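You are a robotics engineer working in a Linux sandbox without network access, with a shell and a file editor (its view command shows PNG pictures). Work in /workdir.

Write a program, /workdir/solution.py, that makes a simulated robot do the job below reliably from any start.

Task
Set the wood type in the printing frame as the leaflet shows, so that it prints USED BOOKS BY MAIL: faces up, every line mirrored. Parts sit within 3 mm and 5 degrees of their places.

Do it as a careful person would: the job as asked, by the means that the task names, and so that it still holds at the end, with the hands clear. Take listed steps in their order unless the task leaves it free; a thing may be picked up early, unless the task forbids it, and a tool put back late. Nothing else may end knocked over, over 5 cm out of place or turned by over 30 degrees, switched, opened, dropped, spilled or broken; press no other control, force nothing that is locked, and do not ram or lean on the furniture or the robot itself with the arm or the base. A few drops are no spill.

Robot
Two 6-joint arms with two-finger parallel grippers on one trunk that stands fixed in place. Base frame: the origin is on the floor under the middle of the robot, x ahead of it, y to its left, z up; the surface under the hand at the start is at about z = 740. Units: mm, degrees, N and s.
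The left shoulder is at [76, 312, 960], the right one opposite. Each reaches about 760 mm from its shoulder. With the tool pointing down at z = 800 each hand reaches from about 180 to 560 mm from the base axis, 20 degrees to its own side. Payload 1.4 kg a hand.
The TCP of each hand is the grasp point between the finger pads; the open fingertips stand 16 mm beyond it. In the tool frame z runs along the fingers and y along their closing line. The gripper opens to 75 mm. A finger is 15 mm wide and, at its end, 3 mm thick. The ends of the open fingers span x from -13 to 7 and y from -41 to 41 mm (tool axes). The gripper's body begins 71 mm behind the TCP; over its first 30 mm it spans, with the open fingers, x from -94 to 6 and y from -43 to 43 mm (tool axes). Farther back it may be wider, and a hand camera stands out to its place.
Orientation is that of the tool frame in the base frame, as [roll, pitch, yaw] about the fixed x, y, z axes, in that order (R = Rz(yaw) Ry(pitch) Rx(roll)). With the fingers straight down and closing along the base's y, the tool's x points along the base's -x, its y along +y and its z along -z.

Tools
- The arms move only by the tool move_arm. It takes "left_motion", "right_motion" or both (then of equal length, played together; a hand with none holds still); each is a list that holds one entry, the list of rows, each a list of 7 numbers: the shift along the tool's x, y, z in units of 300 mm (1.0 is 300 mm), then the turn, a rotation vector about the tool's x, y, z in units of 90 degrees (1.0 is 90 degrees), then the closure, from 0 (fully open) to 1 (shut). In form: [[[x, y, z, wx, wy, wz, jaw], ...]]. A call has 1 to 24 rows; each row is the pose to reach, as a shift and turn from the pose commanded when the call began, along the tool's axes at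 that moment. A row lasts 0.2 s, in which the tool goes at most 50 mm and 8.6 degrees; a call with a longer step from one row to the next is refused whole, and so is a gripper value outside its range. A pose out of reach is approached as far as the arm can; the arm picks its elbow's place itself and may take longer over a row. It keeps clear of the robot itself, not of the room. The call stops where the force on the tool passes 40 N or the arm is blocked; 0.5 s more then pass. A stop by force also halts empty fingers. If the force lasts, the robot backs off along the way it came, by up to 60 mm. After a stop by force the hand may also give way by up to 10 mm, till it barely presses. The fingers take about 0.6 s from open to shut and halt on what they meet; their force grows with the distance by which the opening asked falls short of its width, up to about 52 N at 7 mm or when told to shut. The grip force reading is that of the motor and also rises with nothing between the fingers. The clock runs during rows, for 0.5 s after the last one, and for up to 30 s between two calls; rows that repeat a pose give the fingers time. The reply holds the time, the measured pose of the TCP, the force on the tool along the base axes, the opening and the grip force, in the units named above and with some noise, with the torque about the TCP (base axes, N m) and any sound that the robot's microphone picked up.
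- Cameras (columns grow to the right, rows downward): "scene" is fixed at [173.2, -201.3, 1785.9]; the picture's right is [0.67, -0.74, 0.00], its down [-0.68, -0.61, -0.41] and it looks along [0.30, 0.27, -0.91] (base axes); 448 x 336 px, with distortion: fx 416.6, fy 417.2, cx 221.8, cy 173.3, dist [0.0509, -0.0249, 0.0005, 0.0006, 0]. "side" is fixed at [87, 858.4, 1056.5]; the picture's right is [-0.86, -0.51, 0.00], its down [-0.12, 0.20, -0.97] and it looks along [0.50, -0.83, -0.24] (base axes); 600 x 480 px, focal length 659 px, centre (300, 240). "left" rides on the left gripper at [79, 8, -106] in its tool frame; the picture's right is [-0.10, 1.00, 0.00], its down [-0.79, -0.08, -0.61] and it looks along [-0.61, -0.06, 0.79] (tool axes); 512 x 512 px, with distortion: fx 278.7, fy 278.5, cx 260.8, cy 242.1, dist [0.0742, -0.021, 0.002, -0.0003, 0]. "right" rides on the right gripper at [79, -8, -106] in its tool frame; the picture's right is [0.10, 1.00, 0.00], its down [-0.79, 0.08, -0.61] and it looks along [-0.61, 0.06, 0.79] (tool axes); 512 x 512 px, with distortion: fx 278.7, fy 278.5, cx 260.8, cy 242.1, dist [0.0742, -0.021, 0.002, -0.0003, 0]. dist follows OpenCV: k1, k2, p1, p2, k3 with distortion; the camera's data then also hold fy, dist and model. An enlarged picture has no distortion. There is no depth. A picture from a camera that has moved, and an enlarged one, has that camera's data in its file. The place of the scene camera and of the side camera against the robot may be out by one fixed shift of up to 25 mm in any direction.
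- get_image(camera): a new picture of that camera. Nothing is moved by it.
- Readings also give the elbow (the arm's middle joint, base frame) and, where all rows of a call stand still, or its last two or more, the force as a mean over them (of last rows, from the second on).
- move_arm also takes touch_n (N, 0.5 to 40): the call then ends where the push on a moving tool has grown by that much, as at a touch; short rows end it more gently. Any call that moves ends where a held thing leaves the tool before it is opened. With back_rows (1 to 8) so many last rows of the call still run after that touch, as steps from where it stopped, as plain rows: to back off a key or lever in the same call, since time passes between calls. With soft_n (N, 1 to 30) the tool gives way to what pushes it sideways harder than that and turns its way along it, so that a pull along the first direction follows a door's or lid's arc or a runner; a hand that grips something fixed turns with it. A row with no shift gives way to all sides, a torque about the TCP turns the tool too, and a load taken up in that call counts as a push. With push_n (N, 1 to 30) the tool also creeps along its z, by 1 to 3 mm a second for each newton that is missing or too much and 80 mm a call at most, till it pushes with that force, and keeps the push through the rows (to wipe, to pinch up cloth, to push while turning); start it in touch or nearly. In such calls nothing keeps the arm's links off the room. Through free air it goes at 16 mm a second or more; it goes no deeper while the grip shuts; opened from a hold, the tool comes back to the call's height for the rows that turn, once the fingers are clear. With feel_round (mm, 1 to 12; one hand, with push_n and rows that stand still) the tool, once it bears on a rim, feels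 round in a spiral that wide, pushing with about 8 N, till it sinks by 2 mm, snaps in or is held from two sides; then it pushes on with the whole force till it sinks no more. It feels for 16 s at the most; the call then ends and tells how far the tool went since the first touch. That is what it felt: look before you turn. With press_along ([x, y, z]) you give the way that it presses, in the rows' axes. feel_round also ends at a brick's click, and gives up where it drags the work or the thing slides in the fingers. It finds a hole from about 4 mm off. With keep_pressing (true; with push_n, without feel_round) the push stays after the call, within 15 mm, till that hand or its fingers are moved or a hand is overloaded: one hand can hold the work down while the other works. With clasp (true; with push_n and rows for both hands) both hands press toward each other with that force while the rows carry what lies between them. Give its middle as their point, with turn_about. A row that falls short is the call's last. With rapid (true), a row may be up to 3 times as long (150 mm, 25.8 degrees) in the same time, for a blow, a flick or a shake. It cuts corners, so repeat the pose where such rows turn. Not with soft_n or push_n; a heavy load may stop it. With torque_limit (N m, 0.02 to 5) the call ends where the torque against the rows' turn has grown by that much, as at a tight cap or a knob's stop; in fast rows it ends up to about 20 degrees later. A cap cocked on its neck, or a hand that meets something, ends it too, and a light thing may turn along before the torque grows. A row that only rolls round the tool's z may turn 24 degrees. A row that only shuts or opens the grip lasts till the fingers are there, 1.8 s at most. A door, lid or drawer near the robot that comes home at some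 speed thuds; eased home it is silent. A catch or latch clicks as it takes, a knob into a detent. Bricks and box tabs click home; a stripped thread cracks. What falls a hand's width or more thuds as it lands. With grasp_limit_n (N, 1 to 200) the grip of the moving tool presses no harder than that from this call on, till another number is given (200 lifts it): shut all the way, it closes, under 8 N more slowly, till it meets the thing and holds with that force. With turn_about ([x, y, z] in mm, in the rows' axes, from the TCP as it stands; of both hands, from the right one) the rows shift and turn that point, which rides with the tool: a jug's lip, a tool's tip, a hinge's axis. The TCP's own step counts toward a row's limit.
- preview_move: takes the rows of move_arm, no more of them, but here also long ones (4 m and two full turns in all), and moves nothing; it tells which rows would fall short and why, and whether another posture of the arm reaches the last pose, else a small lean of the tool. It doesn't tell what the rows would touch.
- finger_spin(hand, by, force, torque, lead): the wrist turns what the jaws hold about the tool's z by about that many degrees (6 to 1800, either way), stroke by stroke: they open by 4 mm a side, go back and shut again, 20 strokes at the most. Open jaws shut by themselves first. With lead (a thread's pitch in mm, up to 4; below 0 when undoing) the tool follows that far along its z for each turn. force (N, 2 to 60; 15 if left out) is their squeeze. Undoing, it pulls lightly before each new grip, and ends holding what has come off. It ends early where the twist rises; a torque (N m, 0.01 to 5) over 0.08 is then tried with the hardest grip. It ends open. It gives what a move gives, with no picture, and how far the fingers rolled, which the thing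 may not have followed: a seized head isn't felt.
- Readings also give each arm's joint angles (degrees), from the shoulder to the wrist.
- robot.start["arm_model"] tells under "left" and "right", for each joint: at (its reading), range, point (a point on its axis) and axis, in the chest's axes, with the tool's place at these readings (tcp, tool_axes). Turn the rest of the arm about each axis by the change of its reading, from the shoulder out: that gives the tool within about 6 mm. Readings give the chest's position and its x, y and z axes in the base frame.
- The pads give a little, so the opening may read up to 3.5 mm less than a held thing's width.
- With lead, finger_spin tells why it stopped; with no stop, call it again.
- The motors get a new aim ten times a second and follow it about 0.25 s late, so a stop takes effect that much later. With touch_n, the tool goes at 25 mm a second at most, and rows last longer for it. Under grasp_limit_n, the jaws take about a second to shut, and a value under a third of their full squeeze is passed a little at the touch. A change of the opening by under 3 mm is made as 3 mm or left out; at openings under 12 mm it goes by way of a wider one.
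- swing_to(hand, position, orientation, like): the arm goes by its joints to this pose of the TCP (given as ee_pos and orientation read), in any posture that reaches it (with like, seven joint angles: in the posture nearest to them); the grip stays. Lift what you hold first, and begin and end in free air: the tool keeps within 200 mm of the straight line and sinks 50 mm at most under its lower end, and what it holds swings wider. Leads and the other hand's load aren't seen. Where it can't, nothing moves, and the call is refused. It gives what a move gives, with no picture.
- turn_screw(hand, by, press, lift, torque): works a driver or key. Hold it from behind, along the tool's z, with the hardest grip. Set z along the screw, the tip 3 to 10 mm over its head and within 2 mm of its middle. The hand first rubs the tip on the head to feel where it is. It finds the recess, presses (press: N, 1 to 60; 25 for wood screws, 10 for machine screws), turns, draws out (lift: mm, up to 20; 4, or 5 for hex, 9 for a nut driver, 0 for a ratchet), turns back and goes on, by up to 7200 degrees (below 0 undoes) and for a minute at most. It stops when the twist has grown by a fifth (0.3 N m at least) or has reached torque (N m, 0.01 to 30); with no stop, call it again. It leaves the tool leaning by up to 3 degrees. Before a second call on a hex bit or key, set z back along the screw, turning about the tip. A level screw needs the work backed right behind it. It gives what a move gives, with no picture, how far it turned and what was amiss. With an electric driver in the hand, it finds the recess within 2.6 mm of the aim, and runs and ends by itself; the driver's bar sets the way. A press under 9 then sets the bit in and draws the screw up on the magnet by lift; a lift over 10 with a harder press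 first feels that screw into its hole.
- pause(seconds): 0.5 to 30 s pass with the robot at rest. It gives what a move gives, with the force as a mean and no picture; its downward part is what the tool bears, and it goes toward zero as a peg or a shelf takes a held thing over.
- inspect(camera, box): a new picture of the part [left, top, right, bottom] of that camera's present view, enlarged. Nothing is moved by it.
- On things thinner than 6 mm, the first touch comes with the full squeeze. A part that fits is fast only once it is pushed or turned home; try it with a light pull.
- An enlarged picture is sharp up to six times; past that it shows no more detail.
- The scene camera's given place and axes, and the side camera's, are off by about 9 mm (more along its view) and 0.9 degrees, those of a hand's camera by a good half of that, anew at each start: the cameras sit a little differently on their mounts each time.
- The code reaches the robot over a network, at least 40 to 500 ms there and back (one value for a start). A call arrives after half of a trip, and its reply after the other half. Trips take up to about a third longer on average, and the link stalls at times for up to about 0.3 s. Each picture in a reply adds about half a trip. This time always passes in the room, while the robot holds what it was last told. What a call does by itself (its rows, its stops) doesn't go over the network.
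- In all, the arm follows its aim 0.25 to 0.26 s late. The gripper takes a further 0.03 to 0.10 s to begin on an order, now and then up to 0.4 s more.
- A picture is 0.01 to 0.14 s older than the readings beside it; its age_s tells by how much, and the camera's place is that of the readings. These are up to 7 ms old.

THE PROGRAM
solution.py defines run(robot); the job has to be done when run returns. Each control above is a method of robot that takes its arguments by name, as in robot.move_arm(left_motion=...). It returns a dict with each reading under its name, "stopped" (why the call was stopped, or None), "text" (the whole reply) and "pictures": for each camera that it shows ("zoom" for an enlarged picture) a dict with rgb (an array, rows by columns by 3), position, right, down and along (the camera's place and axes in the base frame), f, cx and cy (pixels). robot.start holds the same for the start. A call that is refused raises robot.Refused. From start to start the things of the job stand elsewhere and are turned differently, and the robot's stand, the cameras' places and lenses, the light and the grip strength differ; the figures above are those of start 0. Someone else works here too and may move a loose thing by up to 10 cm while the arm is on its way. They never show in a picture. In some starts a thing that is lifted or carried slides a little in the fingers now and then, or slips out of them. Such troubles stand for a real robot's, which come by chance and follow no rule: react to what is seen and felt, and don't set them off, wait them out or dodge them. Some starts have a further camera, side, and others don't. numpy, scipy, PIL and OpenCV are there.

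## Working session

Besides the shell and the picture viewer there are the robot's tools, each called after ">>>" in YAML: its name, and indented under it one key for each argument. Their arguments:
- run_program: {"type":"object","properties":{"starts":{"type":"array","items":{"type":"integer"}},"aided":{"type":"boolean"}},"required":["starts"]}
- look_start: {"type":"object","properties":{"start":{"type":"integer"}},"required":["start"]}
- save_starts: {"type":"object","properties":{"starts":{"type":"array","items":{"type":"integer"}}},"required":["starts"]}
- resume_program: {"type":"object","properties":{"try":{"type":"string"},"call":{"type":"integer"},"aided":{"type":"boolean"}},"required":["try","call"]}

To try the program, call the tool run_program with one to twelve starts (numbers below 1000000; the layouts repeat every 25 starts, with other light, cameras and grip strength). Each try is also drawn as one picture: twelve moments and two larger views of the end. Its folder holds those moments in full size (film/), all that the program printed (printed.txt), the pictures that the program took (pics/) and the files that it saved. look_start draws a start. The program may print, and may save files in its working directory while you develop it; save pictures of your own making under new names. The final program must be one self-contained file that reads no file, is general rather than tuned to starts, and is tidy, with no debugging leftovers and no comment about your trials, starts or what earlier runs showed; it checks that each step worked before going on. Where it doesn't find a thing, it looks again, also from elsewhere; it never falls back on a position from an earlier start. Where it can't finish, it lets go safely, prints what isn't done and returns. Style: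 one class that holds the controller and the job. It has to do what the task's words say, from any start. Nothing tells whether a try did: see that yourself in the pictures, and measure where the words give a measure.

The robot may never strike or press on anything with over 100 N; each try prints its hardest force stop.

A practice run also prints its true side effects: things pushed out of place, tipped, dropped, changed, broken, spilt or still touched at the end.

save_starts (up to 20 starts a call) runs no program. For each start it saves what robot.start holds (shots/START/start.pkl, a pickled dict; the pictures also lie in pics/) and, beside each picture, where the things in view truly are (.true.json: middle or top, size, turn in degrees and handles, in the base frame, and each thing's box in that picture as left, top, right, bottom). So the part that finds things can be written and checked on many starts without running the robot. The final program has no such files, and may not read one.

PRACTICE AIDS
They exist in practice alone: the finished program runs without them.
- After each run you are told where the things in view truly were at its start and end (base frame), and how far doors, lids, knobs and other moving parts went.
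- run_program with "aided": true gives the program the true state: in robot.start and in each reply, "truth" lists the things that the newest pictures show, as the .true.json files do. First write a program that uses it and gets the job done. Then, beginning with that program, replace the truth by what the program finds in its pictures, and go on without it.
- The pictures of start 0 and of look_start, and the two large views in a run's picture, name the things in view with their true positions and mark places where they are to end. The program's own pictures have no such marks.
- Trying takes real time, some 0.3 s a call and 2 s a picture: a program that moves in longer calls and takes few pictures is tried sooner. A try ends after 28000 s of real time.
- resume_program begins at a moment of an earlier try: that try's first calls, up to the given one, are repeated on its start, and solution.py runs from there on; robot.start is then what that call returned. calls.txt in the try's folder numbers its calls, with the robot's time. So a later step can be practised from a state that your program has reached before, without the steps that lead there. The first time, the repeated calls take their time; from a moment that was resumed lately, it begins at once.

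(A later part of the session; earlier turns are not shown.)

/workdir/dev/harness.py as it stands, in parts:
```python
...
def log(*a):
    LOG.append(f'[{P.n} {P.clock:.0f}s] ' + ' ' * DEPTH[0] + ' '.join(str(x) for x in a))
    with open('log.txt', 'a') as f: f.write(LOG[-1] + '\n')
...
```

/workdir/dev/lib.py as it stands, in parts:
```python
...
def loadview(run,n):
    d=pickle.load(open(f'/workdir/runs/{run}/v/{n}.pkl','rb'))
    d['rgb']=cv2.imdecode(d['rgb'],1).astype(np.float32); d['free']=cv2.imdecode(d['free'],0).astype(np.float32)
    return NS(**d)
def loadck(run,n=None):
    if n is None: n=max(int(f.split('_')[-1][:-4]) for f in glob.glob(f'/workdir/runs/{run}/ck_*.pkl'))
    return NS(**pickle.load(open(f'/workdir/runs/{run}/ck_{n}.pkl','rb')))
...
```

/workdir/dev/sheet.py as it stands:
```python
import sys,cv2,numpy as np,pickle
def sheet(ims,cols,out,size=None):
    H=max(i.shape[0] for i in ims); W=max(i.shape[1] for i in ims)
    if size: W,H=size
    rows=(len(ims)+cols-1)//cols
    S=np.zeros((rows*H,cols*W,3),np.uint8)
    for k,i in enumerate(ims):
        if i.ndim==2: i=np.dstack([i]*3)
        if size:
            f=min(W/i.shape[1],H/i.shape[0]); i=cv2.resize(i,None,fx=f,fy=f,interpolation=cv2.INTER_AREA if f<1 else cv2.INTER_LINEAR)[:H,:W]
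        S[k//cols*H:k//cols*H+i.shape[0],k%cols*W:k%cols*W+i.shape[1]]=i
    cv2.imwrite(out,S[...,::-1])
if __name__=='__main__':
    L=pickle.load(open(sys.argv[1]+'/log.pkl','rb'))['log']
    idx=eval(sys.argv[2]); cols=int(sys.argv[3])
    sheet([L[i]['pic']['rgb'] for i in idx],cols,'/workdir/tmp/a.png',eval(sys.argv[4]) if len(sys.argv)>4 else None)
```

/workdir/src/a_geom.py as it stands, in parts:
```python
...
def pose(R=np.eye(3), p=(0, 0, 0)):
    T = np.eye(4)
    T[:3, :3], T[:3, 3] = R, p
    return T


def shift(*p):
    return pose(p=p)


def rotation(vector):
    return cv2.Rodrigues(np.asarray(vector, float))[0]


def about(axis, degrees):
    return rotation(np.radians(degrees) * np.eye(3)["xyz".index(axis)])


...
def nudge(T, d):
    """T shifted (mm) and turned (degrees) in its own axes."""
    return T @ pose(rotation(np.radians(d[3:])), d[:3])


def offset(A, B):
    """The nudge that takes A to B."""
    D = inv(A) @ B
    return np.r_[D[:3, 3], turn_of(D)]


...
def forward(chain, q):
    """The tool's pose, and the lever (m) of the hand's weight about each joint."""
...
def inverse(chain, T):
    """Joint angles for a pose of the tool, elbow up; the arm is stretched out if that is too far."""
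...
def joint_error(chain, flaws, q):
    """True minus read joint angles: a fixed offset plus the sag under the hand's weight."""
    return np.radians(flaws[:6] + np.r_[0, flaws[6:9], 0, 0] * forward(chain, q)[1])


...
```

```bash
cd /workdir && cat src/c_job.py src/d_blocks.py; cat dev/build.sh dev/harness.py dev/lib.py dev/t3.py
```

```text
# ---------------------------------------------------------------- the controller and the job

WORKPLACE = np.array([328., 0.])    # where both hands reach every slot with their fingers down
TRANSIT = 46.0                      # height over the table at which things are carried
GRIP_N = 20
HOOK_TILT = 9.0


class Typesetter:
    """Looks with the cameras, moves the arms and sets the type. A failed step raises RuntimeError."""

    def __init__(self, robot):
        self.robot = robot
        start = robot.start
        chest = pose(Rotation.from_matrix(np.transpose(start["chest axes"])).as_matrix(), start["chest position"])
        self.lenses = {name: start["pictures"][name] for name in ("scene", "left", "right")}
        self.gains = {name: np.ones(3) for name in self.lenses}
        self.arms = {name: NS(name=name, side=side, chain=make_chain(start["arm_model"][name], chest), flaws=np.zeros(9),
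                              mount=np.zeros(6), lead=np.zeros(6), jaw=0., tips=[], block=None, hold=None, parked=False)
                     for name, side in (("left", 1), ("right", -1))}
        self.take_readings(start)
        for arm in self.arms.values():
            arm.command = arm.read
            arm.eye = inv(arm.read) @ camera_pose(self.lenses[arm.name])
        self.table = TABLE
        self.scene_fix = np.eye(4)
        self.frame = NS(shape=frame_shape(), T=None)
        self.sightings, self.frame_places = [], []
        self.shapes, self.slots = {}, []
        for y, depth, letters, widths in LINES:
            row = []
            for k, (letter, width) in enumerate(zip(letters, widths)):
                shape = self.shapes.setdefault((letter, depth), block_shape(letter, width, depth))
                row.append(NS(shape=shape, x=sum(widths[:k]) + (width - sum(widths)) / 2, y=y, row=row, seat=None))
            self.slots += row
        self.loose = []
        self.spots = []

    # ------------------------------------------------------------ moving

    def take_readings(self, reply):
        for name, arm in self.arms.items():
            arm.read = pose(Rotation.from_euler("xyz", reply[name + "_orientation"], degrees=True).as_matrix(),
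                            reply[name + "_ee_pos"])
            arm.q = np.radians(reply[name + "_joint angles"])[JOINTS]
            arm.opening = reply[name + "_width"]

    def hand(self, arm):
        return true_pose(arm.chain, arm.flaws, arm.q, arm.read)

    def as_read(self, arm, T):
        """The joint angles and the pose that the arm reads when its hand truly is at T."""
        q = inverse(arm.chain, T)
        read = q - joint_error(arm.chain, arm.flaws, q)
        return read, forward(arm.chain, read)[0] @ inv(forward(arm.chain, q)[0]) @ T

    def reaches(self, arm, T):
        body = apply(T, HAND)
        if ((body[:, 0] < BEAM_FRONT) & (body[:, 2] < BEAM_TOP)).any():
            return False
        q = inverse(arm.chain, T)
        low, high = arm.chain.limits.T
        if (q < low - .1).any() or (q > high + .1).any():
            return False
        q = q - joint_error(arm.chain, arm.flaws, q)
        return bool((q > low + JOINT_MARGIN).all() and (q < high - JOINT_MARGIN).all())

    def drive(self, arm, poses, step=35, free=True, **options):
        """Lead the hand through true poses. In free air, learn by how much the arm trails its command."""
        def with_lead(T):
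            return pose(rotation(np.radians(arm.lead[3:])) @ T[:3, :3], T[:3, 3] + arm.lead[:3])

        commands = [arm.command]
        for T in poses:
            last = commands[-1]
            d = offset(last, with_lead(self.as_read(arm, T)[1]))
            count = int(max(norm(d[:3]) / step, norm(d[3:]) / min(8, step / 2))) + 1
            commands += [nudge(last, d * (k + 1) / count) for k in range(count)]
        commands = commands[1:] + commands[-1:]
        for first in range(0, len(commands), 20):
            batch = commands[first:first + 20]
            rows = [[*(offset(arm.command, T) / [300, 300, 300, 90, 90, 90]).tolist(), arm.jaw] for T in batch]
            reply = self.robot.move_arm(**{arm.name + "_motion": [rows]}, **options)
            self.take_readings(reply)
            arm.command, arm.parked = batch[-1], False
            if reply["stopped"]:
                arm.command = with_lead(arm.read)
                raise RuntimeError(f"the {arm.name} arm stopped: {reply['stopped']}")
        if free:
            arm.lead = np.r_[arm.command[:3, 3] - arm.read[:3, 3], turn_of(arm.command @ inv(arm.read))]

    def move(self, arm, poses, tolerance, step=35):
        """Drive through free air, then correct till the hand is within tolerance (mm) of the last pose."""
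        for _ in range(4):
            self.drive(arm, poses, step)
            miss = offset(poses[-1], self.hand(arm))
            if max(norm(miss[:3]), 2 * norm(miss[3:])) < tolerance:
                return
            if norm(arm.lead[:3]) > 35:
                break
            poses = poses[-1:]
        if norm(miss[:3]) > tolerance + 4:
            arm.lead = np.zeros(6)
            self.drive(arm, [self.hand(arm)])
            raise RuntimeError(f"the {arm.name} hand is held up")

    def lifted(self, arm, T):
        """T, raised where needed so that the hand and its load pass over the type and the robot's beam."""
        points = np.vstack([finger_points(75, sign) for sign in (-1, 1)])
        if arm.block:
            points = np.vstack([points, apply(arm.hold, arm.block.shape.corners)])
        body = apply(T, HAND)
        rises = [0, self.table + TRANSIT - apply(T, points)[:, 2].min(), *(BEAM_TOP - body[body[:, 0] < BEAM_FRONT, 2])]
        return shift(0, 0, max(rises)) @ T

    def travel(self, arm, goal, tolerance=4):
        """Go up, across by the joints and down to goal, with the other arm out of the way."""
        for other in self.arms.values():
            if other is not arm:
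                self.park(other)
        self.fly(arm, goal, tolerance)

    def fly(self, arm, goal, tolerance):
        ends = [self.lifted(arm, T) for T in (self.hand(arm), goal)]
        q0, q1 = (inverse(arm.chain, T) for T in ends)
        d = offset(*ends)
        count = int(max(norm(d[:3]) / 36, np.degrees(norm(q1 - q0)) / 30, norm(d[3:]) / 7, np.degrees(abs(q1 - q0)[5]) / 8)) + 1
        shares = (1 - np.cos(np.pi * np.arange(1, count) / count)) / 8 + .75 * np.arange(1, count) / count
        between = [self.lifted(arm, forward(arm.chain, q0 + share * (q1 - q0))[0]) for share in shares]
        self.move(arm, [ends[0], *between, ends[1], goal], tolerance, 45)

    def park(self, arm):
        if not arm.parked:
            self.fly(arm, pose(downward(0), [260, 400 * arm.side, self.table + 170]), 15)
            arm.parked = True

    def grip(self, arm, opening, force=200):
        arm.jaw = 1 - min(opening, 75) / 75
        self.take_readings(self.robot.move_arm(**{arm.name + "_motion": [[[0, 0, 0, 0, 0, 0, arm.jaw]]]}, grasp_limit_n=force))

    # ------------------------------------------------------------ looking

    def camera(self, name, picture=None):
        """The true pose of a camera, now or when it took the picture."""
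        if name == "scene":
            return self.scene_fix @ camera_pose(picture or self.lenses[name])
        arm = self.arms[name]
        read = camera_pose(picture) if picture else arm.read @ arm.eye
        return nudge(true_pose(arm.chain, arm.flaws, arm.q, read), arm.mount)

    def look(self, name, centre, radius):
        """An enlarged picture of the ball about centre, with the camera's own hand blanked out."""
        lens = self.lenses[name]
        size = np.array(np.shape(lens["rgb"])[1::-1])
        x, y, z = apply(inv(self.camera(name)), centre)
        ring = np.array([[x, y]]) + radius * norm([x, y, z]) / max(z, 1) * np.array([[-1, 0], [1, 0], [0, -1], [0, 1]])
        ring = np.clip(ring / max(z, 1), -1, 1)
        ring *= 1 + lens["dist"][0] * (ring ** 2).sum(1, keepdims=True)
        ring = ring * lens["f"] + [lens["cx"], lens["cy"]]
        extent = np.clip(np.ptp(ring, axis=0), size / 6, size)
        low = np.clip((ring.min(0) + ring.max(0) - extent) / 2, 0, size - extent)
        picture = self.robot.inspect(camera=name, box=np.r_[low, low + extent].astype(int).tolist())["pictures"]["zoom"]
        view = make_view(picture, self.camera(name, picture), self.gains[name])
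        view.read = camera_pose(picture)
        if name in self.arms:
            arm = self.arms[name]
            for sign in (-1, 1):
                blank_out(view, apply(self.hand(arm), finger_points(arm.opening, sign, 1.5)))
            blank_out(view, apply(self.hand(arm), list(product((10, -94), (-90, 90), (-66, -80)))))
        return view

    def viewpoints(self, arm, target, distances):
        """Poses from which the hand's camera sees target clear of the fingers, the most upright first."""
        heading = np.degrees(np.arctan2(*(target - arm.chain.points[0])[1::-1]))
        found = []
        for lean, sway, yaw, distance in product((0, 12, 24, 34), (0, -16, 16), (-20, 20, -60, 60, -100, 100), distances):
            R = about("z", heading) @ about("y", -lean) @ about("x", sway) @ downward(yaw)
            T = pose(R, target - R @ (distance * np.array([-.2, 0, .98]) + arm.eye[:3, 3]))
            if T[2, 3] > self.table + 100 and self.reaches(arm, T):
                found.append(T)
        return found

    def on_table(self, T):
        """T made level and put on the table."""
        return pose(about("z", yaw_of(T)), [T[0, 3], T[1, 3], self.table])

    def set_type(self, frame):
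        return [NS(shape=slot.shape, T=frame @ slot.seat) for slot in self.slots if slot.seat is not None]

    def spot_frame(self, view, centre, half, yaws):
        """The frame as the picture shows it within half of centre, or None."""
        for T in match_frame(view, centre, half, yaws)[:4]:
            for reach in (10, 3):
                found = fit(view, self.frame.shape, T, [20, 20, 15, 3, 3, 8], reach, self.set_type(T))
                T = found.T
            if found.score > .55:
                return found
        return None

    def find_frame(self):
        """Search the table for the frame, from above and then with the hands."""
        for arm in self.arms.values():
            self.park(arm)
        middle = np.array([430, 0, self.table])
        for name in ("scene", *self.arms):
            if name in self.arms:
                self.travel(self.arms[name], self.viewpoints(self.arms[name], middle, (380, 320))[0])
            found = self.spot_frame(self.look(name, middle, 300), middle, 240, range(0, 360, 6))
            if found:
                closer = self.spot_frame(self.look(name, found.T[:3, 3], 150), found.T[:3, 3], 15, [yaw_of(found.T)])
                self.frame.T = self.on_table((closer or found).T)
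                return
        raise RuntimeError("the printing frame is not to be seen")

    # ------------------------------------------------------------ calibrating

    def see_fingertips(self, arm):
        """Picture the fingertips over bare table: they tell where the camera sits on the hand."""
        for x, y in ((280, 350), (240, 420), (230, 300)):
            self.travel(arm, pose(downward(0), [x, y * arm.side, self.table + 130]), 10)
            arm.tips = []
            for opening in (24, 60):
                self.grip(arm, opening)
                view = self.look(arm.name, apply(self.hand(arm), [5, 0, 15]), 52)
                view.T = arm.eye
                points = np.array([[5.5, sign * (arm.opening / 2 + 1.7), 15.5] for sign in (-1, 1)])
                pixels = fingertips(view, project(view, points))
                if pixels is not None:
                    arm.tips.append(NS(f=view.f, c=view.c, points=points, pixels=pixels))
            solved = least_squares(lambda mount: self.mount_misses(arm, mount), np.zeros(6))
            if len(arm.tips) == 2 and solved.cost < 25:
                arm.mount = solved.x
                self.gains[arm.name] = white_balance(view.rgb)
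                return
        raise RuntimeError(f"the {arm.name} fingertips are not to be seen")

    def mount_misses(self, arm, mount):
        T = nudge(arm.eye, mount)
        return np.concatenate([mount / [6, 6, 8, .6, .6, .6]] + [
            ((project(NS(T=T, f=tip.f, c=tip.c), tip.points) - tip.pixels) / tip.f * 700).ravel() for tip in arm.tips])

    def calibrate(self):
        """Fit the arms' joint errors, the cameras' mounts and the frame's places to all sightings of the frame."""
        arms = list(self.arms.values())

        def unpack(x):
            return ({arm.name: x[15 * k:15 * k + 15] for k, arm in enumerate(arms)},
                    [pose(about("z", yaw), [px, py, x[30]]) for px, py, yaw in x[31:].reshape(-1, 3)])

        def misses(x):
            values, places = unpack(x)
            out = [[(x[30] - TABLE) / 3], (x - guess)[31:] / 50]
            for arm in arms:
                out += [values[arm.name][:9] / [2, 3, 3, 3, 3, 3, 5, 5, 5], self.mount_misses(arm, values[arm.name][9:])]
            for seen in self.sightings:
                camera = nudge(true_pose(self.arms[seen.name].chain, values[seen.name], seen.q, seen.read), values[seen.name][9:])
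                out.append(seen.weight @ offset(places[seen.place], camera @ seen.frame))
            return np.concatenate(out)

        guess = np.concatenate([np.r_[arm.flaws, arm.mount] for arm in arms] + [[self.table]]
                               + [[T[0, 3], T[1, 3], yaw_of(T)] for T in self.frame_places])
        solved = least_squares(misses, guess, max_nfev=5)
        values, self.frame_places = unpack(solved.x)
        for arm in arms:
            arm.flaws, arm.mount = values[arm.name][:9], values[arm.name][9:]
        self.table, self.frame.T = solved.x[30], self.frame_places[-1]
        return np.abs(solved.fun[-6 * len(self.sightings):]).max()

    def sight_frame(self, arm):
        view = self.look(arm.name, self.frame.T[:3, 3], 175)
        found = self.spot_frame(view, self.frame.T[:3, 3], 70, yaw_of(self.frame.T) + np.arange(-16, 17, 4))
        if found:
            spread = 4 * inv(found.info) + np.diag(np.square([1, 1, .7, .2, .2, .25]))
            self.sightings.append(NS(name=arm.name, q=arm.q, read=view.read, frame=inv(view.T) @ found.T,
                                     weight=np.linalg.cholesky(inv(spread)).T, place=len(self.frame_places) - 1))
        return found

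    def study_frame(self, count):
        """Look at the frame from count postures of each arm, as unlike as can be, and calibrate."""
        for _ in range(3):
            before = len(self.sightings)
            self.frame_places.append(self.frame.T)
            for arm in self.arms.values():
                options = self.viewpoints(arm, self.frame.T[:3, 3], (250, 320))
                joints = np.array([inverse(arm.chain, T) for T in options]) * [1, 1, 1, 1, 1.5, .4]
                chosen = [0]
                while len(chosen) < count:
                    chosen.append(int(norm(joints[:, None] - joints[chosen], axis=2).min(1).argmax()))
                for k in sorted(chosen, key=lambda k: joints[k, 5]):
                    self.travel(arm, options[k], 20)
                    self.sight_frame(arm)
            names = [seen.name for seen in self.sightings[before:]]
            if all(names.count(name) >= count - 2 for name in self.arms) and self.calibrate() < 5:
                return
            del self.sightings[before:], self.frame_places[-1]
            self.find_frame()
        raise RuntimeError("the views of the frame do not agree")

    def align_scene(self):
        """Tie the scene camera to the arms by the frame that both see."""
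        for arm in self.arms.values():
            self.park(arm)
        found = self.spot_frame(self.look("scene", self.frame.T[:3, 3], 190), self.frame.T[:3, 3], 70, [yaw_of(self.frame.T)])
        if found:
            self.scene_fix = self.frame.T @ inv(pose(about("z", yaw_of(found.T)), found.T[:3, 3])) @ self.scene_fix

    # ------------------------------------------------------------ bringing the frame within reach

    def clash(self, T, opening, bodies):
        """How many of a set of points on the fingers come within a millimetre of the bodies."""
        points = apply(T, [(x, sign * (opening / 2 + y), z) for z, back, thick in ((16, -7, 3.5), (11, -12, 5), (5, -18, 7))
                           for x in np.linspace(back, 6, 6) for y in (0, thick) for sign in (-1, 1)])
        count = 0
        for body in bodies:
            if norm(body.T[:2, 3] - T[:2, 3]) < 180:
                inside = apply(inv(body.T), points)[:, None]
                top = body.shape.high + [1, 1, TYPE_H - BODY_H if body.shape.glyph else 0]
                count += ((inside > body.shape.low - 1) & (inside < top)).all(2).any(1).sum()
        return count

    def wall_grip(self, route):
        """The arm and the grip on a wall of the frame that best draw it along route."""
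        F = self.frame.T
        way = F[:3, :3].T @ route[-1] / norm(route[-1])
        walls = [(x, y, yaw) for x in np.linspace(-66, 66, 7) for y in (-84, 84) for yaw in (0, 180)]
        walls += [(x, y, yaw) for x in (-90, 90) for y in (-58, -8, 0, 8, 58) for yaw in (-90, 90)]
        options = []
        for (x, y, yaw), tilt in product(walls, (0, -14, 14, -28, 28)):
            R = downward(yaw, tilt)
            low = min((R @ [corner, 0, 16])[2] for corner in (-7, 6))
            cost = abs(x * way[1] - y * way[0]) + abs(tilt) + 80 * (x * way[0] + y * way[1] < 0)
            options.append((cost, F @ pose(R, np.r_[[x, y] - (R @ [-2, 0, 12])[:2], FLOOR + 2 - low])))
        for (_, T), arm in product(sorted(options, key=lambda option: option[0]), self.arms.values()):
            if (all(self.reaches(arm, shift(*step) @ T) for step in [(0, 0, 0), (0, 0, 40), *route])
                    and not self.clash(T, 32, [self.frame, *self.set_type(F), *self.loose])):
                return arm, T
        raise RuntimeError("no wall of the frame can be gripped")

    def draw_frame(self):
        """Draw the frame by a wall to the workplace: first straight out from between the trays."""
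        way = np.r_[WORKPLACE - self.frame.T[:2, 3], 0]
        route = [np.array([min(0, way[0] + 90), 0, 0]), way]
        arm, T = self.wall_grip(route)
        self.grip(arm, 32)
        self.travel(arm, shift(0, 0, 40) @ T)
        found = self.spot_frame(self.look(arm.name, self.frame.T[:3, 3], 170), self.frame.T[:3, 3], 10, [yaw_of(self.frame.T)])
        if not found or norm(found.T[:3, 3] - self.frame.T[:3, 3]) > 12:
            return self.find_frame()
        T = shift(*(found.T - self.frame.T)[:2, 3], 0) @ T
        self.move(arm, [shift(0, 0, 20) @ T], 2)
        self.drive(arm, [T], 10, free=False)
        self.grip(arm, 0)
        rest = arm.lead
        try:
            for step in route:
                for _ in range(40):
                    left = (T[:3, 3] + step - self.hand(arm)[:3, 3]) * [1, 1, 0]
                    if norm(left) < 5 or norm(arm.lead[:3]) > 130 or not 8 < arm.opening < 20:
                        break
                    self.drive(arm, [shift(*(step - left * max(0, 1 - 10 / norm(left)))) @ T], 8)
        finally:
            arm.lead = rest
            self.drive(arm, [self.hand(arm)], 12, free=False)
            self.grip(arm, 32)
        self.frame.T = self.on_table(self.hand(arm) @ inv(T) @ self.frame.T)
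        self.drive(arm, [shift(0, 0, 40) @ self.hand(arm)], 15)
        self.refind_frame(arm)

    def refind_frame(self, arm):
        self.travel(arm, self.viewpoints(arm, self.frame.T[:3, 3], (300, 250))[0], 10)
        found = self.spot_frame(self.look(arm.name, self.frame.T[:3, 3], 260), self.frame.T[:3, 3], 130, range(0, 360, 6))
        if found:
            self.frame.T = self.on_table(found.T)
        else:
            self.find_frame()

    def fetch_frame(self):
        for _ in range(5):
            if norm(self.frame.T[:2, 3] - WORKPLACE) < 15:
                return
            self.draw_frame()
        raise RuntimeError("the frame does not come within reach")

    def work(self):
        self.gains["scene"] = white_balance(self.lenses["scene"]["rgb"])
        for arm in self.arms.values():
            self.see_fingertips(arm)
        self.find_frame()
        self.study_frame(6)
        self.align_scene()
        self.fetch_frame()
        self.study_frame(4)
        self.align_scene()


def run(robot):
    Typesetter(robot).work()
#!/bin/bash
# build.sh [final | dev "python body" [run call]]
cd /workdir
cat src/a_geom.py src/b_vision.py src/c_job.py src/d_blocks.py > solution.py
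if [ "$1" = dev ]; then
  cat dev/harness.py >> solution.py
  if [ -n "$3" ]; then echo "RESUME=('/workdir/runs/$3',$4)" >> solution.py; else echo "RESUME=None" >> solution.py; fi
  echo "def dev_main(job):" >> solution.py
  echo "${2:-job.work()}" | sed 's/^/    /' >> solution.py
fi
python3 -c "import ast;ast.parse(open('solution.py').read())"


# ======================= development harness =======================
import pickle, time, os, traceback, functools
np.set_printoptions(precision=1, suppress=True, linewidth=220)
class Proxy:
    def __init__(s, r, n=0):
        s.r = r; s.n = n; s.start = r.start; s.Refused = r.Refused; s.last = r.start; s.clock = 0; s.truth = None
    def __getattr__(s, k):
        f = getattr(s.r, k)
        def call(**a):
            out = f(**a); s.n += 1
            if out.get('truth'): s.truth = out['truth']
            if 'left_ee_pos' in out: s.last = out; s.clock = out.get('clock', 0)
            if out.get('stopped'): log('   STOP', out['stopped'])
            return out
        return call
P = None; DEPTH = [0]; VIEWS = []; T0 = time.time(); LOG = []
def log(*a):
    LOG.append(f'[{P.n} {P.clock:.0f}s] ' + ' ' * DEPTH[0] + ' '.join(str(x) for x in a))
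    with open('log.txt', 'a') as f: f.write(LOG[-1] + '\n')
def short(x):
    if isinstance(x, np.ndarray) and x.shape == (4, 4): return f'<{x[:3,3]} y{yaw_of(x):.1f} t{tilt_of(x):.1f}>' if x[2,2] > -.5 else f'<{x[:3,3]} ty{yaw_of(x@pose(downward(0))):.1f} t{180-tilt_of(x):.1f}>'
    if isinstance(x, NS):
        if hasattr(x, 'chain'): return x.name
        if hasattr(x, 'rgb'): return 'view'
        if hasattr(x, 'letter'): return x.name
        if hasattr(x, 'row'): return f'slot({x.shape.name},{x.x:.0f},{x.y:.0f})'
        return '{' + ' '.join(f'{k}={short(v)}' for k, v in vars(x).items() if k not in ('info', 'rank') and not (k == 'shape' and not hasattr(v, 'letter'))) + '}'
    if isinstance(x, (list, tuple)): return '[' + ','.join(short(y) for y in x[:4]) + (',..]' if len(x) > 4 else ']')
    if isinstance(x, (float, np.floating)): return f'{x:.2f}'
    return str(x)
def checkpoint(self, name):
    pickle.dump({k: v for k, v in vars(self).items() if k != 'robot'}, open(f'ck_{P.n}.pkl', 'wb')); log('CK', name)
def wrap(name, ck=False, after=None):
    if not hasattr(Typesetter, name): return
    f = getattr(Typesetter, name)
    @functools.wraps(f)
    def g(self, *a, **k):
        if ck: checkpoint(self, name)
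        at = len(LOG); log(name, *map(short, a)) if not after else None; DEPTH[0] += 1
        try:
            out = f(self, *a, **k)
        except Exception as e:
            log('!!', name, repr(e)); raise
        finally:
            DEPTH[0] -= 1
        if after: after(self, out, *a, **k)
        elif out is not None: log(' ->', short(out))
        return out
    setattr(Typesetter, name, g)
def after_drive(self, out, arm, poses, *a, **k):
    H = self.hand(arm)
    log('drive', arm.name, len(poses), short(poses[-1]), 'miss', H[:3, 3] - poses[-1][:3, 3], turn_of(H @ inv(poses[-1])), 'lead', arm.lead, 'F', P.last[arm.name + '_wrist_force'], 'w', arm.opening)
def after_look(self, view, name, *a):
    view.n = P.n; view.fits = []; VIEWS.append(view); flush(); log('look', name, *map(short, a), 'f', round(view.f))
def flush(all=False):
    while len(VIEWS) > (0 if all else 3):
        v = VIEWS.pop(0)
        os.makedirs('v', exist_ok=True)
        d = dict(vars(v)); d['rgb'] = cv2.imencode('.jpg', np.clip(v.rgb, 0, 255).astype(np.uint8), [1, 95])[1]; d['free'] = cv2.imencode('.png', v.free.astype(np.uint8))[1]
        pickle.dump(d, open(f'v/{v.n}.pkl', 'wb'))
_fit = fit
def fit(view, shape, T, *a, **k):
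    out = _fit(view, shape, T, *a, **k)
    if hasattr(view, 'fits'): view.fits.append((getattr(shape, 'letter', None), getattr(shape, 'depth', None), T, out.T, out.score))
    return out
def after_cal(self, out):
    log('calibrate', round(out, 2), 'table', round(self.table, 1), [short(T) for T in self.frame_places], len(self.sightings))
    for a in self.arms.values(): log('   ', a.name, a.flaws, a.mount)
wrap('drive', after=after_drive); wrap('look', after=after_look); wrap('calibrate', after=after_cal)
wrap('grip', after=lambda self, out, arm, *a: log('grip', arm.name, a, arm.opening, P.last[arm.name + '_gripper_force']))
for n_ in ('fetch_frame', 'study_frame', 'fill', 'survey', 'proofread', 'insert', 'right_block'): wrap(n_, ck=True)
for n_ in 'see_fingertips find_frame spot_frame align_scene wall_grip draw_frame refind_frame plan pick put_down sight scan search locate release tidy_up seat_of press_home recover'.split(): wrap(n_)
def run(robot):
    global P
    P = Proxy(robot, RESUME[1] if RESUME else 0)
    if RESUME:
        job = Typesetter.__new__(Typesetter); vars(job).update(pickle.load(open(f'{RESUME[0]}/ck_{RESUME[1]}.pkl', 'rb'))); job.robot = P
    else:
        job = Typesetter(P)
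    try:
        dev_main(job)
    except Exception:
        print(traceback.format_exc()[-900:]); log(traceback.format_exc())
    checkpoint(job, 'end'); flush(True)
    print('real', round(time.time() - T0), 's; calls', P.n, '; mishaps', sum('!!' in l for l in LOG))
import sys,time,pickle,glob; sys.path.insert(0,'/workdir/dev')
for f in ('a_geom','b_vision'): exec(open(f'/workdir/src/{f}.py').read())
from sheet import sheet
np.set_printoptions(precision=2,suppress=True,linewidth=200)
def overlay(view, bodies, S=1.5, others=(), held=False):
    im=cv2.resize(np.clip(view.rgb*(.6+.4*view.free[...,None]),0,255).astype(np.uint8),None,fx=S,fy=S,interpolation=cv2.INTER_CUBIC)
    for b in bodies:
        if b is None: continue
        e=visible_edges(view,b,[o for o in [*others,*bodies] if o is not b and o is not None],True)
        for u in project(view,apply(b.T,e.points)):
            cv2.circle(im,tuple(np.round(((u+.5)*S-.5)*16).astype(int).tolist()),14,(0,255,0),-1,shift=4)
    return im
def readT(r,h): return pose(Rotation.from_euler('xyz', r[h + '_orientation'], degrees=True).as_matrix(), r[h + '_ee_pos'])
SH={}
for y,d,ls,ws in LINES:
    for l,w in zip(ls,ws): SH[l,d]=block_shape(l,w,d)
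def loadview(run,n):
    d=pickle.load(open(f'/workdir/runs/{run}/v/{n}.pkl','rb'))
    d['rgb']=cv2.imdecode(d['rgb'],1).astype(np.float32); d['free']=cv2.imdecode(d['free'],0).astype(np.float32)
    return NS(**d)
def loadck(run,n=None):
    if n is None: n=max(int(f.split('_')[-1][:-4]) for f in glob.glob(f'/workdir/runs/{run}/ck_*.pkl'))
    return NS(**pickle.load(open(f'/workdir/runs/{run}/ck_{n}.pkl','rb')))
FR=frame_shape()
def shape_of(l,d): return FR if l is None else SH[l,d]
exec(open('/workdir/dev/lib.py').read())
import re
run=sys.argv[1]; F=pose(about('z',float(sys.argv[4])),[float(sys.argv[2]),float(sys.argv[3]),740])
J=loadck(run)
for h in ('left','right'):
  arm=J.arms[h]; print(h,arm.mount)
  for line in open(f'/workdir/runs/{run}/log.txt'):
    m=re.match(r'\[(\d+) .*look '+h+r' .* 175 f',line)
    if not m: continue
    v=loadview(run,m[1])
    if not v.fits or v.fits[-1][4]<.55: continue
    M=inv(v.T)@v.fits[-1][3]
    tcp=F@inv(M)@inv(nudge(arm.eye,arm.mount)); rd=v.read@inv(arm.eye)
    q=inverse(arm.chain,rd); qt=inverse(arm.chain,tcp)
    print(m[1],np.degrees(q).round(0),'err',np.degrees(qt-q),'lever',forward(arm.chain,q)[1][1:5],round(v.fits[-1][4],2))
```

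```bash
cd /workdir && python3 dev/t3.py 010_start1 520 99 114; cat shots/1/*.true.json 2>/dev/null | head -c 600; ls shots/1 shots/1/pics; cat runs/010_start1/printed.txt | head -20
```

```text
left [ 1.05  6.19 -1.95  0.07  0.33 -0.53]
18 [  14.   -1.  133.   17.   69. -109.] err [-0.55 -0.25  0.22 -0.09 -0.37  0.97] lever [0.29 0.29 0.07 0.01] 0.9
20 [ 33.  53.  51.  76.  90. -92.] err [ 0.18 -0.75  1.57 -1.19  0.39  1.51] lever [ 0.46  0.25  0.   -0.  ] 0.93
22 [ 47.  33. 102.  29. 114. -77.] err [-0.34 -0.91  1.34 -1.02 -0.4   0.91] lever [ 0.39  0.25  0.03 -0.03] 0.96
26 [-0. 25. 96. 44. 66. 76.] err [ 0.02 -0.41  0.2  -0.09  0.29  1.37] lever [0.39 0.27 0.03 0.03] 0.99
28 [ 25.  59.  38.  84. 105. 101.] err [ 0.29 -0.27  0.58 -0.53  0.58  1.7 ] lever [ 0.48  0.25  0.   -0.01] 0.96
30 [ 26.  14. 128.   5. 107. 102.] err [-0.45 -0.76  1.53 -1.88 -0.13  0.7 ] lever [ 0.33  0.27  0.07 -0.01] 0.98
51 [  15.   -0.  133.   16.   68. -111.] err [-0.59 -0.24  0.13  0.07 -0.35  0.91] lever [0.29 0.29 0.07 0.02] 0.93
53 [ 34.  52.  52.  76.  90. -94.] err [ 0.27 -0.54  1.27 -0.98  0.68  1.68] lever [ 0.46  0.25  0.   -0.  ] 0.95
55 [ 48.  33. 102.  29. 113. -80.] err [-0.32 -1.12  1.52 -1.16 -0.51  0.85] lever [ 0.39  0.25  0.03 -0.03] 0.98
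59 [ 1. 26. 95. 44. 66. 73.] err [ 0.04 -0.52  0.46 -0.34  0.31  1.37] lever [0.39 0.27 0.03 0.03] 0.98
61 [ 27.  58.  40.  83. 105.  99.] err [ 0.2  -0.53  0.98 -0.73  0.53  1.64] lever [ 0.47  0.25 -0.   -0.01] 0.97
63 [ 27.  14. 128.   4. 107. 100.] err [-0.51 -0.77  1.8  -2.32 -0.2   0.54] lever [ 0.33  0.27  0.07 -0.01] 0.97
84 [  15.   -1.  133.   17.   68. -111.] err [-0.44 -0.29  0.29 -0.14 -0.13  0.96] lever [0.29 0.29 0.07 0.01] 0.89
86 [ 33.  53.  50.  77.  90. -94.] err [ 0.32 -0.67  1.52 -1.14  0.64  1.65] lever [ 0.46  0.25  0.   -0.  ] 0.94
88 [ 47.  33. 102.  29. 114. -80.] err [-0.27 -0.89  1.25 -0.91 -0.45  0.85] lever [ 0.39  0.25  0.03 -0.03] 0.97
92 [ 0. 25. 96. 43. 65. 73.] err [ 0.03 -0.46  0.29 -0.16  0.28  1.33] lever [0.38 0.27 0.03 0.03] 0.98
94 [ 26.  58.  39.  83. 105.  99.] err [ 0.31 -0.49  0.94 -0.75  0.5   1.64] lever [ 0.47  0.25 -0.   -0.01] 0.97
96 [ 27.  14. 128.   4. 107. 100.] err [-0.41 -0.8   1.78 -2.19 -0.18  0.65] lever [ 0.33  0.27  0.07 -0.01] 0.96
right [ 1.93 -1.23 13.49 -0.17  0.18 -0.26]
34 [  34.   21.  107.   20.   70. -106.] err [ 1.72 -3.05  3.55 -4.28  2.37  4.03] lever [0.39 0.3  0.07 0.01] 0.88
36 [ 49.  70.  22.  77.  91. -93.] err [  1.67  -9.41  16.71 -12.51   1.7    4.05] lever [ 0.52  0.27  0.03 -0.01] 0.88
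38 [ 62.  33.  95.  25. 117. -80.] err [ 2.28 -1.31  3.71 -2.14  2.33  4.62] lever [ 0.43  0.29  0.06 -0.03] 0.95
41 [ 48.  46.  52.  59. 109.  66.] err [ 1.83 -2.05  2.75 -2.81  1.92  4.32] lever [ 0.49  0.3   0.05 -0.01] 0.93
43 [23. 57. 58. 47. 68. 83.] err [ 0.87 -4.46  7.84 -6.75  1.91  3.46] lever [0.51 0.29 0.04 0.02] 0.98
45 [ 48.  23. 103.  22. 109. 106.] err [ 2.11 -2.    1.69 -1.89  2.14  4.29] lever [ 0.41  0.3   0.07 -0.01] 0.92
67 [  33.   22.  103.   26.   70. -107.] err [ 1.64 -3.12  3.71 -4.4   2.24  4.01] lever [0.4  0.3  0.06 0.01] 0.85
69 [ 48.  70.  21.  81.  91. -94.] err [  1.6   -9.8   16.62 -12.8    1.43   3.97] lever [ 0.51  0.26  0.02 -0.01] 0.86
71 [ 62.  35.  90.  32. 117. -81.] err [ 2.22 -1.39  3.99 -2.18  2.12  4.64] lever [ 0.43  0.28  0.05 -0.03] 0.96
74 [ 47.  48.  50.  64. 109.  66.] err [ 1.98 -2.43  3.69 -3.43  2.07  4.48] lever [ 0.49  0.29  0.04 -0.01] 0.91
76 [23. 59. 55. 52. 68. 82.] err [ 0.9  -4.72  8.59 -7.3   1.73  3.4 ] lever [0.5  0.28 0.03 0.02] 0.97
78 [ 47.  24.  99.  28. 109. 105.] err [ 2.2  -1.84  1.57 -1.79  2.3   4.57] lever [ 0.41  0.3   0.06 -0.01] 0.96
100 [  33.   23.  102.   26.   70. -108.] err [ 1.71 -3.11  3.69 -4.37  2.23  4.01] lever [0.4  0.3  0.06 0.01] 0.87
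102 [ 48.  71.  20.  81.  91. -94.] err [  1.55 -10.21  17.53 -13.25   1.32   3.89] lever [ 0.51  0.26  0.02 -0.01] 0.85
104 [ 62.  36.  89.  32. 117. -81.] err [ 2.18 -1.23  3.14 -2.16  2.12  4.62] lever [ 0.44  0.28  0.05 -0.03] 0.97
107 [ 47.  48.  49.  65. 109.  65.] err [ 1.87 -2.39  3.61 -3.38  1.91  4.36] lever [ 0.49  0.29  0.04 -0.01] 0.92
109 [23. 59. 53. 53. 68. 82.] err [ 0.78 -4.92  8.99 -7.51  1.67  3.41] lever [0.51 0.28 0.03 0.02] 0.97
111 [ 47.  25.  98.  28. 109. 105.] err [ 2.06 -1.91  1.68 -1.94  2.04  4.36] lever [ 0.41  0.3   0.06 -0.01] 0.95
shots/1:
pics
start.pkl

shots/1/pics:
000_left.json
000_left.png
000_left.true.json
000_right.json
000_right.png
000_right.true.json
000_scene.json
000_scene.png
000_scene.true.json
000_side.json
000_side.png
000_side.true.json
Traceback (most recent call last):
  File "solution.py", line 989, in run
    dev_main(job)
    ~~~~~~~~^^^^^
  File "solution.py", line 996, in dev_main
    job.work()
    ~~~~~~~~^^
  File "solution.py", line 898, in work
    self.study_frame(6)
    ~~~~~~~~~~~~~~~~^^^
  File "solution.py", line 949, in g
    out = f(self, *a, **k)
  File "solution.py", line 806, in study_frame
    raise RuntimeError("the views of the frame do not agree")
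RuntimeError: the views of the frame do not agree

real 109 s; calls 114 ; mishaps 1
```

```bash
cd /workdir && python3 -c "
import pickle,numpy as np
np.set_printoptions(precision=3,suppress=True,linewidth=200)
s=pickle.load(open('shots/1/start.pkl','rb'))
for h in ('left','right'):
    m=s['arm_model'][h]
    for k,v in m.items(): print(h,k,np.array(v))
"; grep -v drive runs/010_start1/log.txt | head -80
```

```text
left at [-43.23   4.67   0.   104.06  71.02  90.4  -43.07]
left range [[-148.  173.]
 [ -88.  118.]
 [   0.    0.]
 [   2.  175.]
 [ -88.   88.]
 [   2.  178.]
 [-118.  118.]]
left point [[ 60.  300.  -40.9]
 [ 74.6 313.7   0. ]
 [ 74.6 313.7   0. ]
 [ 90.3 328.4 263.1]
 [273.4 500.5 241.3]
 [302.3 527.8 167.4]
 [273.5 501.  132. ]]
left axis [[ 0.     0.    -1.   ]
 [-0.685  0.729  0.   ]
 [ 0.     0.     0.   ]
 [-0.685  0.729  0.   ]
 [-0.685  0.729  0.   ]
 [ 0.729  0.685  0.004]
 [ 0.002 -0.008  1.   ]]
left slides [False False False False False False False]
left tcp [229.3 502.    1. ]
left tool_axes [[-1.    -0.003  0.002]
 [-0.003  1.     0.008]
 [-0.002  0.008 -1.   ]]
right at [-24.38   6.04   0.   102.57  71.18  90.39 -24.18]
right range [[-148.  173.]
 [ -88.  118.]
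 [   0.    0.]
 [   2.  175.]
 [ -88.   88.]
 [   2.  178.]
 [-118.  118.]]
right point [[  60.  -300.   -40.9]
 [  78.2 -308.2    0. ]
 [  78.2 -308.2    0. ]
 [ 103.5 -319.7  262.5]
 [ 332.4 -423.5  241.2]
 [ 368.7 -439.9  167.4]
 [ 332.7 -423.9  131.9]]
right axis [[ 0.     0.     1.   ]
 [ 0.413  0.911  0.   ]
 [ 0.     0.     0.   ]
 [ 0.413  0.911  0.   ]
 [ 0.413  0.911  0.   ]
 [-0.911  0.413 -0.004]
 [ 0.001 -0.008 -1.   ]]
right slides [False False False False False False False]
right tcp [ 288.8 -424.7    0.9]
right tool_axes [[-1.     0.004 -0.001]
 [ 0.004  1.    -0.008]
 [ 0.001 -0.008 -1.   ]]
[0 0s] see_fingertips left
[3 6s]  grip left (24,) 23.8 0.1
[4 6s]  look left [274.7 349.6 855.7] 52 f 693
[5 8s]  grip left (60,) 59.7 0.1
[6 8s]  look left [274.7 349.6 855.7] 52 f 693
[6 8s] see_fingertips right
[9 13s]  grip right (24,) 24.2 0.0
[10 13s]  look right [ 275.  -350.4  855.5] 52 f 690
[11 15s]  grip right (60,) 60.1 0.1
[12 15s]  look right [ 275.  -350.5  855.5] 52 f 690
[12 15s] find_frame
[14 17s]  look scene [430.   0. 740.] 300 f 606
[14 17s]  spot_frame view [430.   0. 740.] 240 range(0, 360, 6)
[14 17s]   -> {T=<[517.1  96.1 748.5] y115.1 t0.9> score=0.97}
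[15 17s]  look scene [517.1  96.1 748.5] 150 f 1238
[15 17s]  spot_frame view [517.1  96.1 748.5] 15 [115.11]
[15 17s]   -> {T=<[516.4  95.7 750.2] y115.1 t0.5> score=0.97}
[15 17s] CK study_frame
[15 17s] study_frame 6
[18 25s]  look left [516.4  95.7 740. ] 175 f 370
[18 25s]  spot_frame view [516.4  95.7 740. ] 70 [ 99.1 103.1 107.1 111.1 115.1 119.1 123.1 127.1 131.1]
[18 25s]   -> {T=<[519.1  95.4 739.2] y112.6 t0.8> score=0.90}
[20 28s]  look left [516.4  95.7 740. ] 175 f 291
[20 28s]  spot_frame view [516.4  95.7 740. ] 70 [ 99.1 103.1 107.1 111.1 115.1 119.1 123.1 127.1 131.1]
[20 28s]   -> {T=<[520.4  97.  739.9] y112.5 t0.7> score=0.93}
[22 31s]  look left [516.4  95.7 740. ] 175 f 291
[22 31s]  spot_frame view [516.4  95.7 740. ] 70 [ 99.1 103.1 107.1 111.1 115.1 119.1 123.1 127.1 131.1]
[22 31s]   -> {T=<[521.3  95.5 739.5] y112.7 t1.2> score=0.96}
[26 43s]  look left [516.4  95.7 740. ] 175 f 368
[26 43s]  spot_frame view [516.4  95.7 740. ] 70 [ 99.1 103.1 107.1 111.1 115.1 119.1 123.1 127.1 131.1]
[26 43s]   -> {T=<[518.8  98.7 737.9] y112.7 t0.5> score=0.99}
[28 46s]  look left [516.4  95.7 740. ] 175 f 291
[28 46s]  spot_frame view [516.4  95.7 740. ] 70 [ 99.1 103.1 107.1 111.1 115.1 119.1 123.1 127.1 131.1]
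[28 46s]   -> {T=<[517.2 100.3 739.9] y112.5 t0.8> score=0.96}
[30 49s]  look left [516.4  95.7 740. ] 175 f 291
[30 49s]  spot_frame view [516.4  95.7 740. ] 70 [ 99.1 103.1 107.1 111.1 115.1 119.1 123.1 127.1 131.1]
[30 49s]   -> {T=<[517.8  97.2 736.8] y113.0 t1.6> score=0.98}
[34 61s]  look right [516.4  95.7 740. ] 175 f 348
[34 61s]  spot_frame view [516.4  95.7 740. ] 70 [ 99.1 103.1 107.1 111.1 115.1 119.1 123.1 127.1 131.1]
[34 61s]   -> {T=<[515.8  94.3 724.3] y116.6 t2.4> score=0.88}
[36 64s]  look right [516.4  95.7 740. ] 175 f 291
[36 64s]  spot_frame view [516.4  95.7 740. ] 70 [ 99.1 103.1 107.1 111.1 115.1 119.1 123.1 127.1 131.1]
[36 64s]   -> {T=<[515.3  80.2 722.9] y116.6 t5.3> score=0.88}
[38 67s]  look right [516.4  95.7 740. ] 175 f 347
[38 67s]  spot_frame view [516.4  95.7 740. ] 70 [ 99.1 103.1 107.1 111.1 115.1 119.1 123.1 127.1 131.1]
[38 67s]   -> {T=<[534.2 104.2 740.7] y116.3 t1.9> score=0.95}
[41 74s]  look right [516.4  95.7 740. ] 175 f 345
[41 74s]  spot_frame view [516.4  95.7 740. ] 70 [ 99.1 103.1 107.1 111.1 115.1 119.1 123.1 127.1 131.1]
[41 74s]   -> {T=<[517.1  81.7 727.6] y116.6 t3.7> score=0.93}
[43 78s]  look right [516.4  95.7 740. ] 175 f 291
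[43 78s]  spot_frame view [516.4  95.7 740. ] 70 [ 99.1 103.1 107.1 111.1 115.1 119.1 123.1 127.1 131.1]
[43 78s]   -> {T=<[513.9  95.4 735.4] y116.8 t2.4> score=0.98}
[45 81s]  look right [516.4  95.7 740. ] 175 f 351
[45 81s]  spot_frame view [516.4  95.7 740. ] 70 [ 99.1 103.1 107.1 111.1 115.1 119.1 123.1 127.1 131.1]
[45 81s]   -> {T=<[518.7  85.6 720.6] y116.5 t3.7> score=0.92}
[45 81s]  calibrate 11.44 table 737.1 ['<[525.4 106.6 737.1] y116.3 t0.0>'] 12
[45 81s]      left [-1.1  0.2  0.9 -0.9  0.2  2.4 -0.2 -2.1  0.3] [ 0.8  6.  -1.8  0.   0.4 -0.5]
[45 81s]      right [  0.7   1.2   8.1  -5.5  -0.    1.   -6.3 -14.6  -7.2] [ 0.9 -1.2 13.5 -0.2  0.6 -0.2]
[45 81s]  find_frame
[47 88s]   look scene [430.    0.  737.1] 300 f 606
[47 88s]   spot_frame view [430.    0.  737.1] 240 range(0, 360, 6)
[47 88s]    -> {T=<[517.2  96.1 748.3] y115.1 t0.9> score=0.97}
[48 88s]   look scene [517.2  96.1 748.3] 150 f 1238
[48 88s]   spot_frame view [517.2  96.1 748.3] 15 [115.12]
[48 88s]    -> {T=<[516.3  95.6 750.5] y115.1 t0.5> score=0.97}
[51 95s]  look left [516.3  95.6 737.1] 175 f 368
[51 95s]  spot_frame view [516.3  95.6 737.1] 70 [ 99.1 103.1 107.1 111.1 115.1 119.1 123.1 127.1 131.1]
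[51 95s]   -> {T=<[524.6 106.3 737.4] y116.0 t0.4> score=0.93}
[53 99s]  look left [516.3  95.6 737.1] 175 f 291
[53 99s]  spot_frame view [516.3  95.6 737.1] 70 [ 99.1 103.1 107.1 111.1 115.1 119.1 123.1 127.1 131.1]
[53 99s]   -> {T=<[524.5 106.8 737.3] y116.1 t0.6> score=0.95}
[55 102s]  look left [516.3  95.6 737.1] 175 f 291
[55 102s]  spot_frame view [516.3  95.6 737.1] 70 [ 99.1 103.1 107.1 111.1 115.1 119.1 123.1 127.1 131.1]
[55 102s]   -> {T=<[524.3 107.4 736.9] y116.3 t0.3> score=0.98}
[59 113s]  look left [516.3  95.6 737.1] 175 f 365
[59 113s]  spot_frame view [516.3  95.6 737.1] 70 [ 99.1 103.1 107.1 111.1 115.1 119.1 123.1 127.1 131.1]
[59 113s]   -> {T=<[526.3 107.4 736.5] y116.0 t0.6> score=0.98}
[61 117s]  look left [516.3  95.6 737.1] 175 f 291
[61 117s]  spot_frame view [516.3  95.6 737.1] 70 [ 99.1 103.1 107.1 111.1 115.1 119.1 123.1 127.1 131.1]
[61 117s]   -> {T=<[526.1 106.9 736.6] y116.1 t0.4> score=0.97}
```

```bash
cd /workdir && cat > dev/t4.py <<'EOF'
exec(open('/workdir/dev/lib.py').read())
import re
run=sys.argv[1]; F0=[float(a) for a in sys.argv[2:5]]
J=loadck(run)
def sightings(h):
  arm=J.arms[h]; out=[]
  for line in open(f'/workdir/runs/{run}/log.txt'):
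    m=re.match(r'\[(\d+) .*look '+h+r' .* 175 f',line)
    if not m: continue
    v=loadview(run,m[1])
    if not v.fits or v.fits[-1][4]<.55: continue
    M=inv(v.T)@v.fits[-1][3]
    out.append(NS(M=M,read=v.read,q=inverse(arm.chain,v.read@inv(arm.eye)),n=m[1]))
  return out
F=pose(about('z',F0[2]),[F0[0],F0[1],740])
for h in ('left','right'):
  arm=J.arms[h]; S=sightings(h)
  for name,mask in dict(base=[1]*15+[0]*16, basepose=[1]*21+[0]*10, scale=[1]*15+[0]*6+[1]*6+[0]*4, fscale=[1]*15+[0]*15+[1]).items():
    mask=np.array(mask,bool)
    def res(y):
        x=np.zeros(31); x[mask]=y
        out=[x[:9]/[2,3,3,3,3,3,5,5,5],x[9:15]/[6,6,10,.6,.6,.6],x[15:21]/[10,10,10,1,1,1],x[21:27]/.05,x[27:30],x[30:]/.03]
        r=[]
        for s in S:
            dq=joint_error(arm.chain,x[:9],s.q)+x[21:27]*(s.q-arm.chain.at)
            cam=nudge(forward(arm.chain,s.q+dq)[0]@inv(forward(arm.chain,s.q)[0])@s.read,x[9:15])
            B=shift(*arm.chain.points[0])@pose(rotation(np.radians(x[18:21])),x[15:18])@shift(*-arm.chain.points[0])
            M=s.M.copy(); M[2,3]*=1+x[30]
            r.append(offset(F,B@cam@M)/[1,1,1,.25,.25,.25])
        return np.concatenate(out+r)
    sol=least_squares(res,np.zeros(mask.sum()))
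    x=np.zeros(31); x[mask]=sol.x
    r=sol.fun[31:].reshape(-1,6)*[1,1,1,.25,.25,.25]
    print(h,name,'cost',round(sol.cost,1),'rms',r.std(0),'max',abs(r).max(0)); print('   flaws',x[:9],'mount',x[9:15],'extra',x[15:][mask[15:]])
  print('tips mount',arm.mount)
EOF
python3 dev/t4.py 010_start1 520 99 114
```

```text
left base cost 36.1 rms [0.57 0.7  0.6  0.3  0.19 0.17] max [1.25 1.44 1.28 0.54 0.36 0.4 ]
   flaws [-0.03 -0.81  0.94 -0.73  0.19  1.82  0.82 -0.25 -2.45] mount [ 2.1   5.99 -2.35 -0.04 -0.07 -0.2 ] extra []
left basepose cost 21.9 rms [0.61 0.68 0.35 0.22 0.1  0.14] max [1.21 1.46 0.73 0.36 0.21 0.25]
   flaws [ 0.62 -1.56  0.69 -0.55 -0.02  2.62  1.54  0.44 -0.68] mount [ 2.93  6.08 -2.31 -0.   -0.01 -0.22] extra [ 2.99  6.25 -0.92  0.54  0.09 -0.15]
left scale cost 33.5 rms [0.59 0.69 0.45 0.3  0.19 0.15] max [1.26 1.52 0.91 0.5  0.34 0.32]
   flaws [-0.4  -1.27  0.92 -0.37  0.21  1.89  0.57 -0.02 -1.16] mount [ 2.07  4.44 -0.93 -0.04 -0.07 -0.2 ] extra [ 0.01  0.01  0.01  0.   -0.   -0.  ]
left fscale cost 30.8 rms [0.56 0.53 0.24 0.29 0.18 0.18] max [1.2  1.18 0.52 0.5  0.33 0.42]
   flaws [ 0.   -0.57  0.97 -0.75  0.23  1.84  0.19 -0.18 -3.83] mount [ 2.1   5.97  4.33 -0.05 -0.07 -0.2 ] extra [-0.03]
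tips mount [ 1.05  6.19 -1.95  0.07  0.33 -0.53]
right base cost 1233.4 rms [3.94 5.19 7.14 1.18 0.81 0.16] max [ 8.05 10.42 14.1   2.38  1.84  0.89]
   flaws [  1.     1.65   9.97  -6.37   1.13   2.72  -6.58 -18.73  -0.13] mount [ 2.48  7.67  3.75  0.03 -0.25 -0.13] extra []
right basepose cost 1019.6 rms [3.48 5.22 6.62 1.13 0.67 0.18] max [ 7.82 10.34 11.36  2.39  1.44  0.45]
   flaws [ -1.44  -1.59   9.54  -6.62   0.34   0.53  -5.06 -14.41  -0.06] mount [ 4.89  3.32  8.72  0.11 -0.18 -0.24] extra [-19.03  18.85   5.05  -1.33   1.26  -0.36]
right scale cost 778.0 rms [2.97 4.31 4.38 0.66 0.73 0.32] max [ 6.11  7.43 10.67  1.42  1.67  1.  ]
   flaws [  3.37 -12.19  16.57  -7.03   1.22   2.74  38.23 -48.94 -25.7 ] mount [ 3.45 11.68  2.83 -0.08 -0.2  -0.12] extra [-0.04 -0.17 -0.05 -0.08 -0.02  0.  ]
right fscale cost 1232.6 rms [4.05 5.17 7.1  1.18 0.81 0.16] max [ 8.29 10.37 13.98  2.38  1.83  0.88]
   flaws [  1.01   1.52  10.04  -6.46   1.15   2.73  -6.16 -19.03   1.  ] mount [ 2.5   7.9   0.5   0.03 -0.25 -0.13] extra [0.01]
tips mount [ 1.93 -1.23 13.49 -0.17  0.18 -0.26]
```

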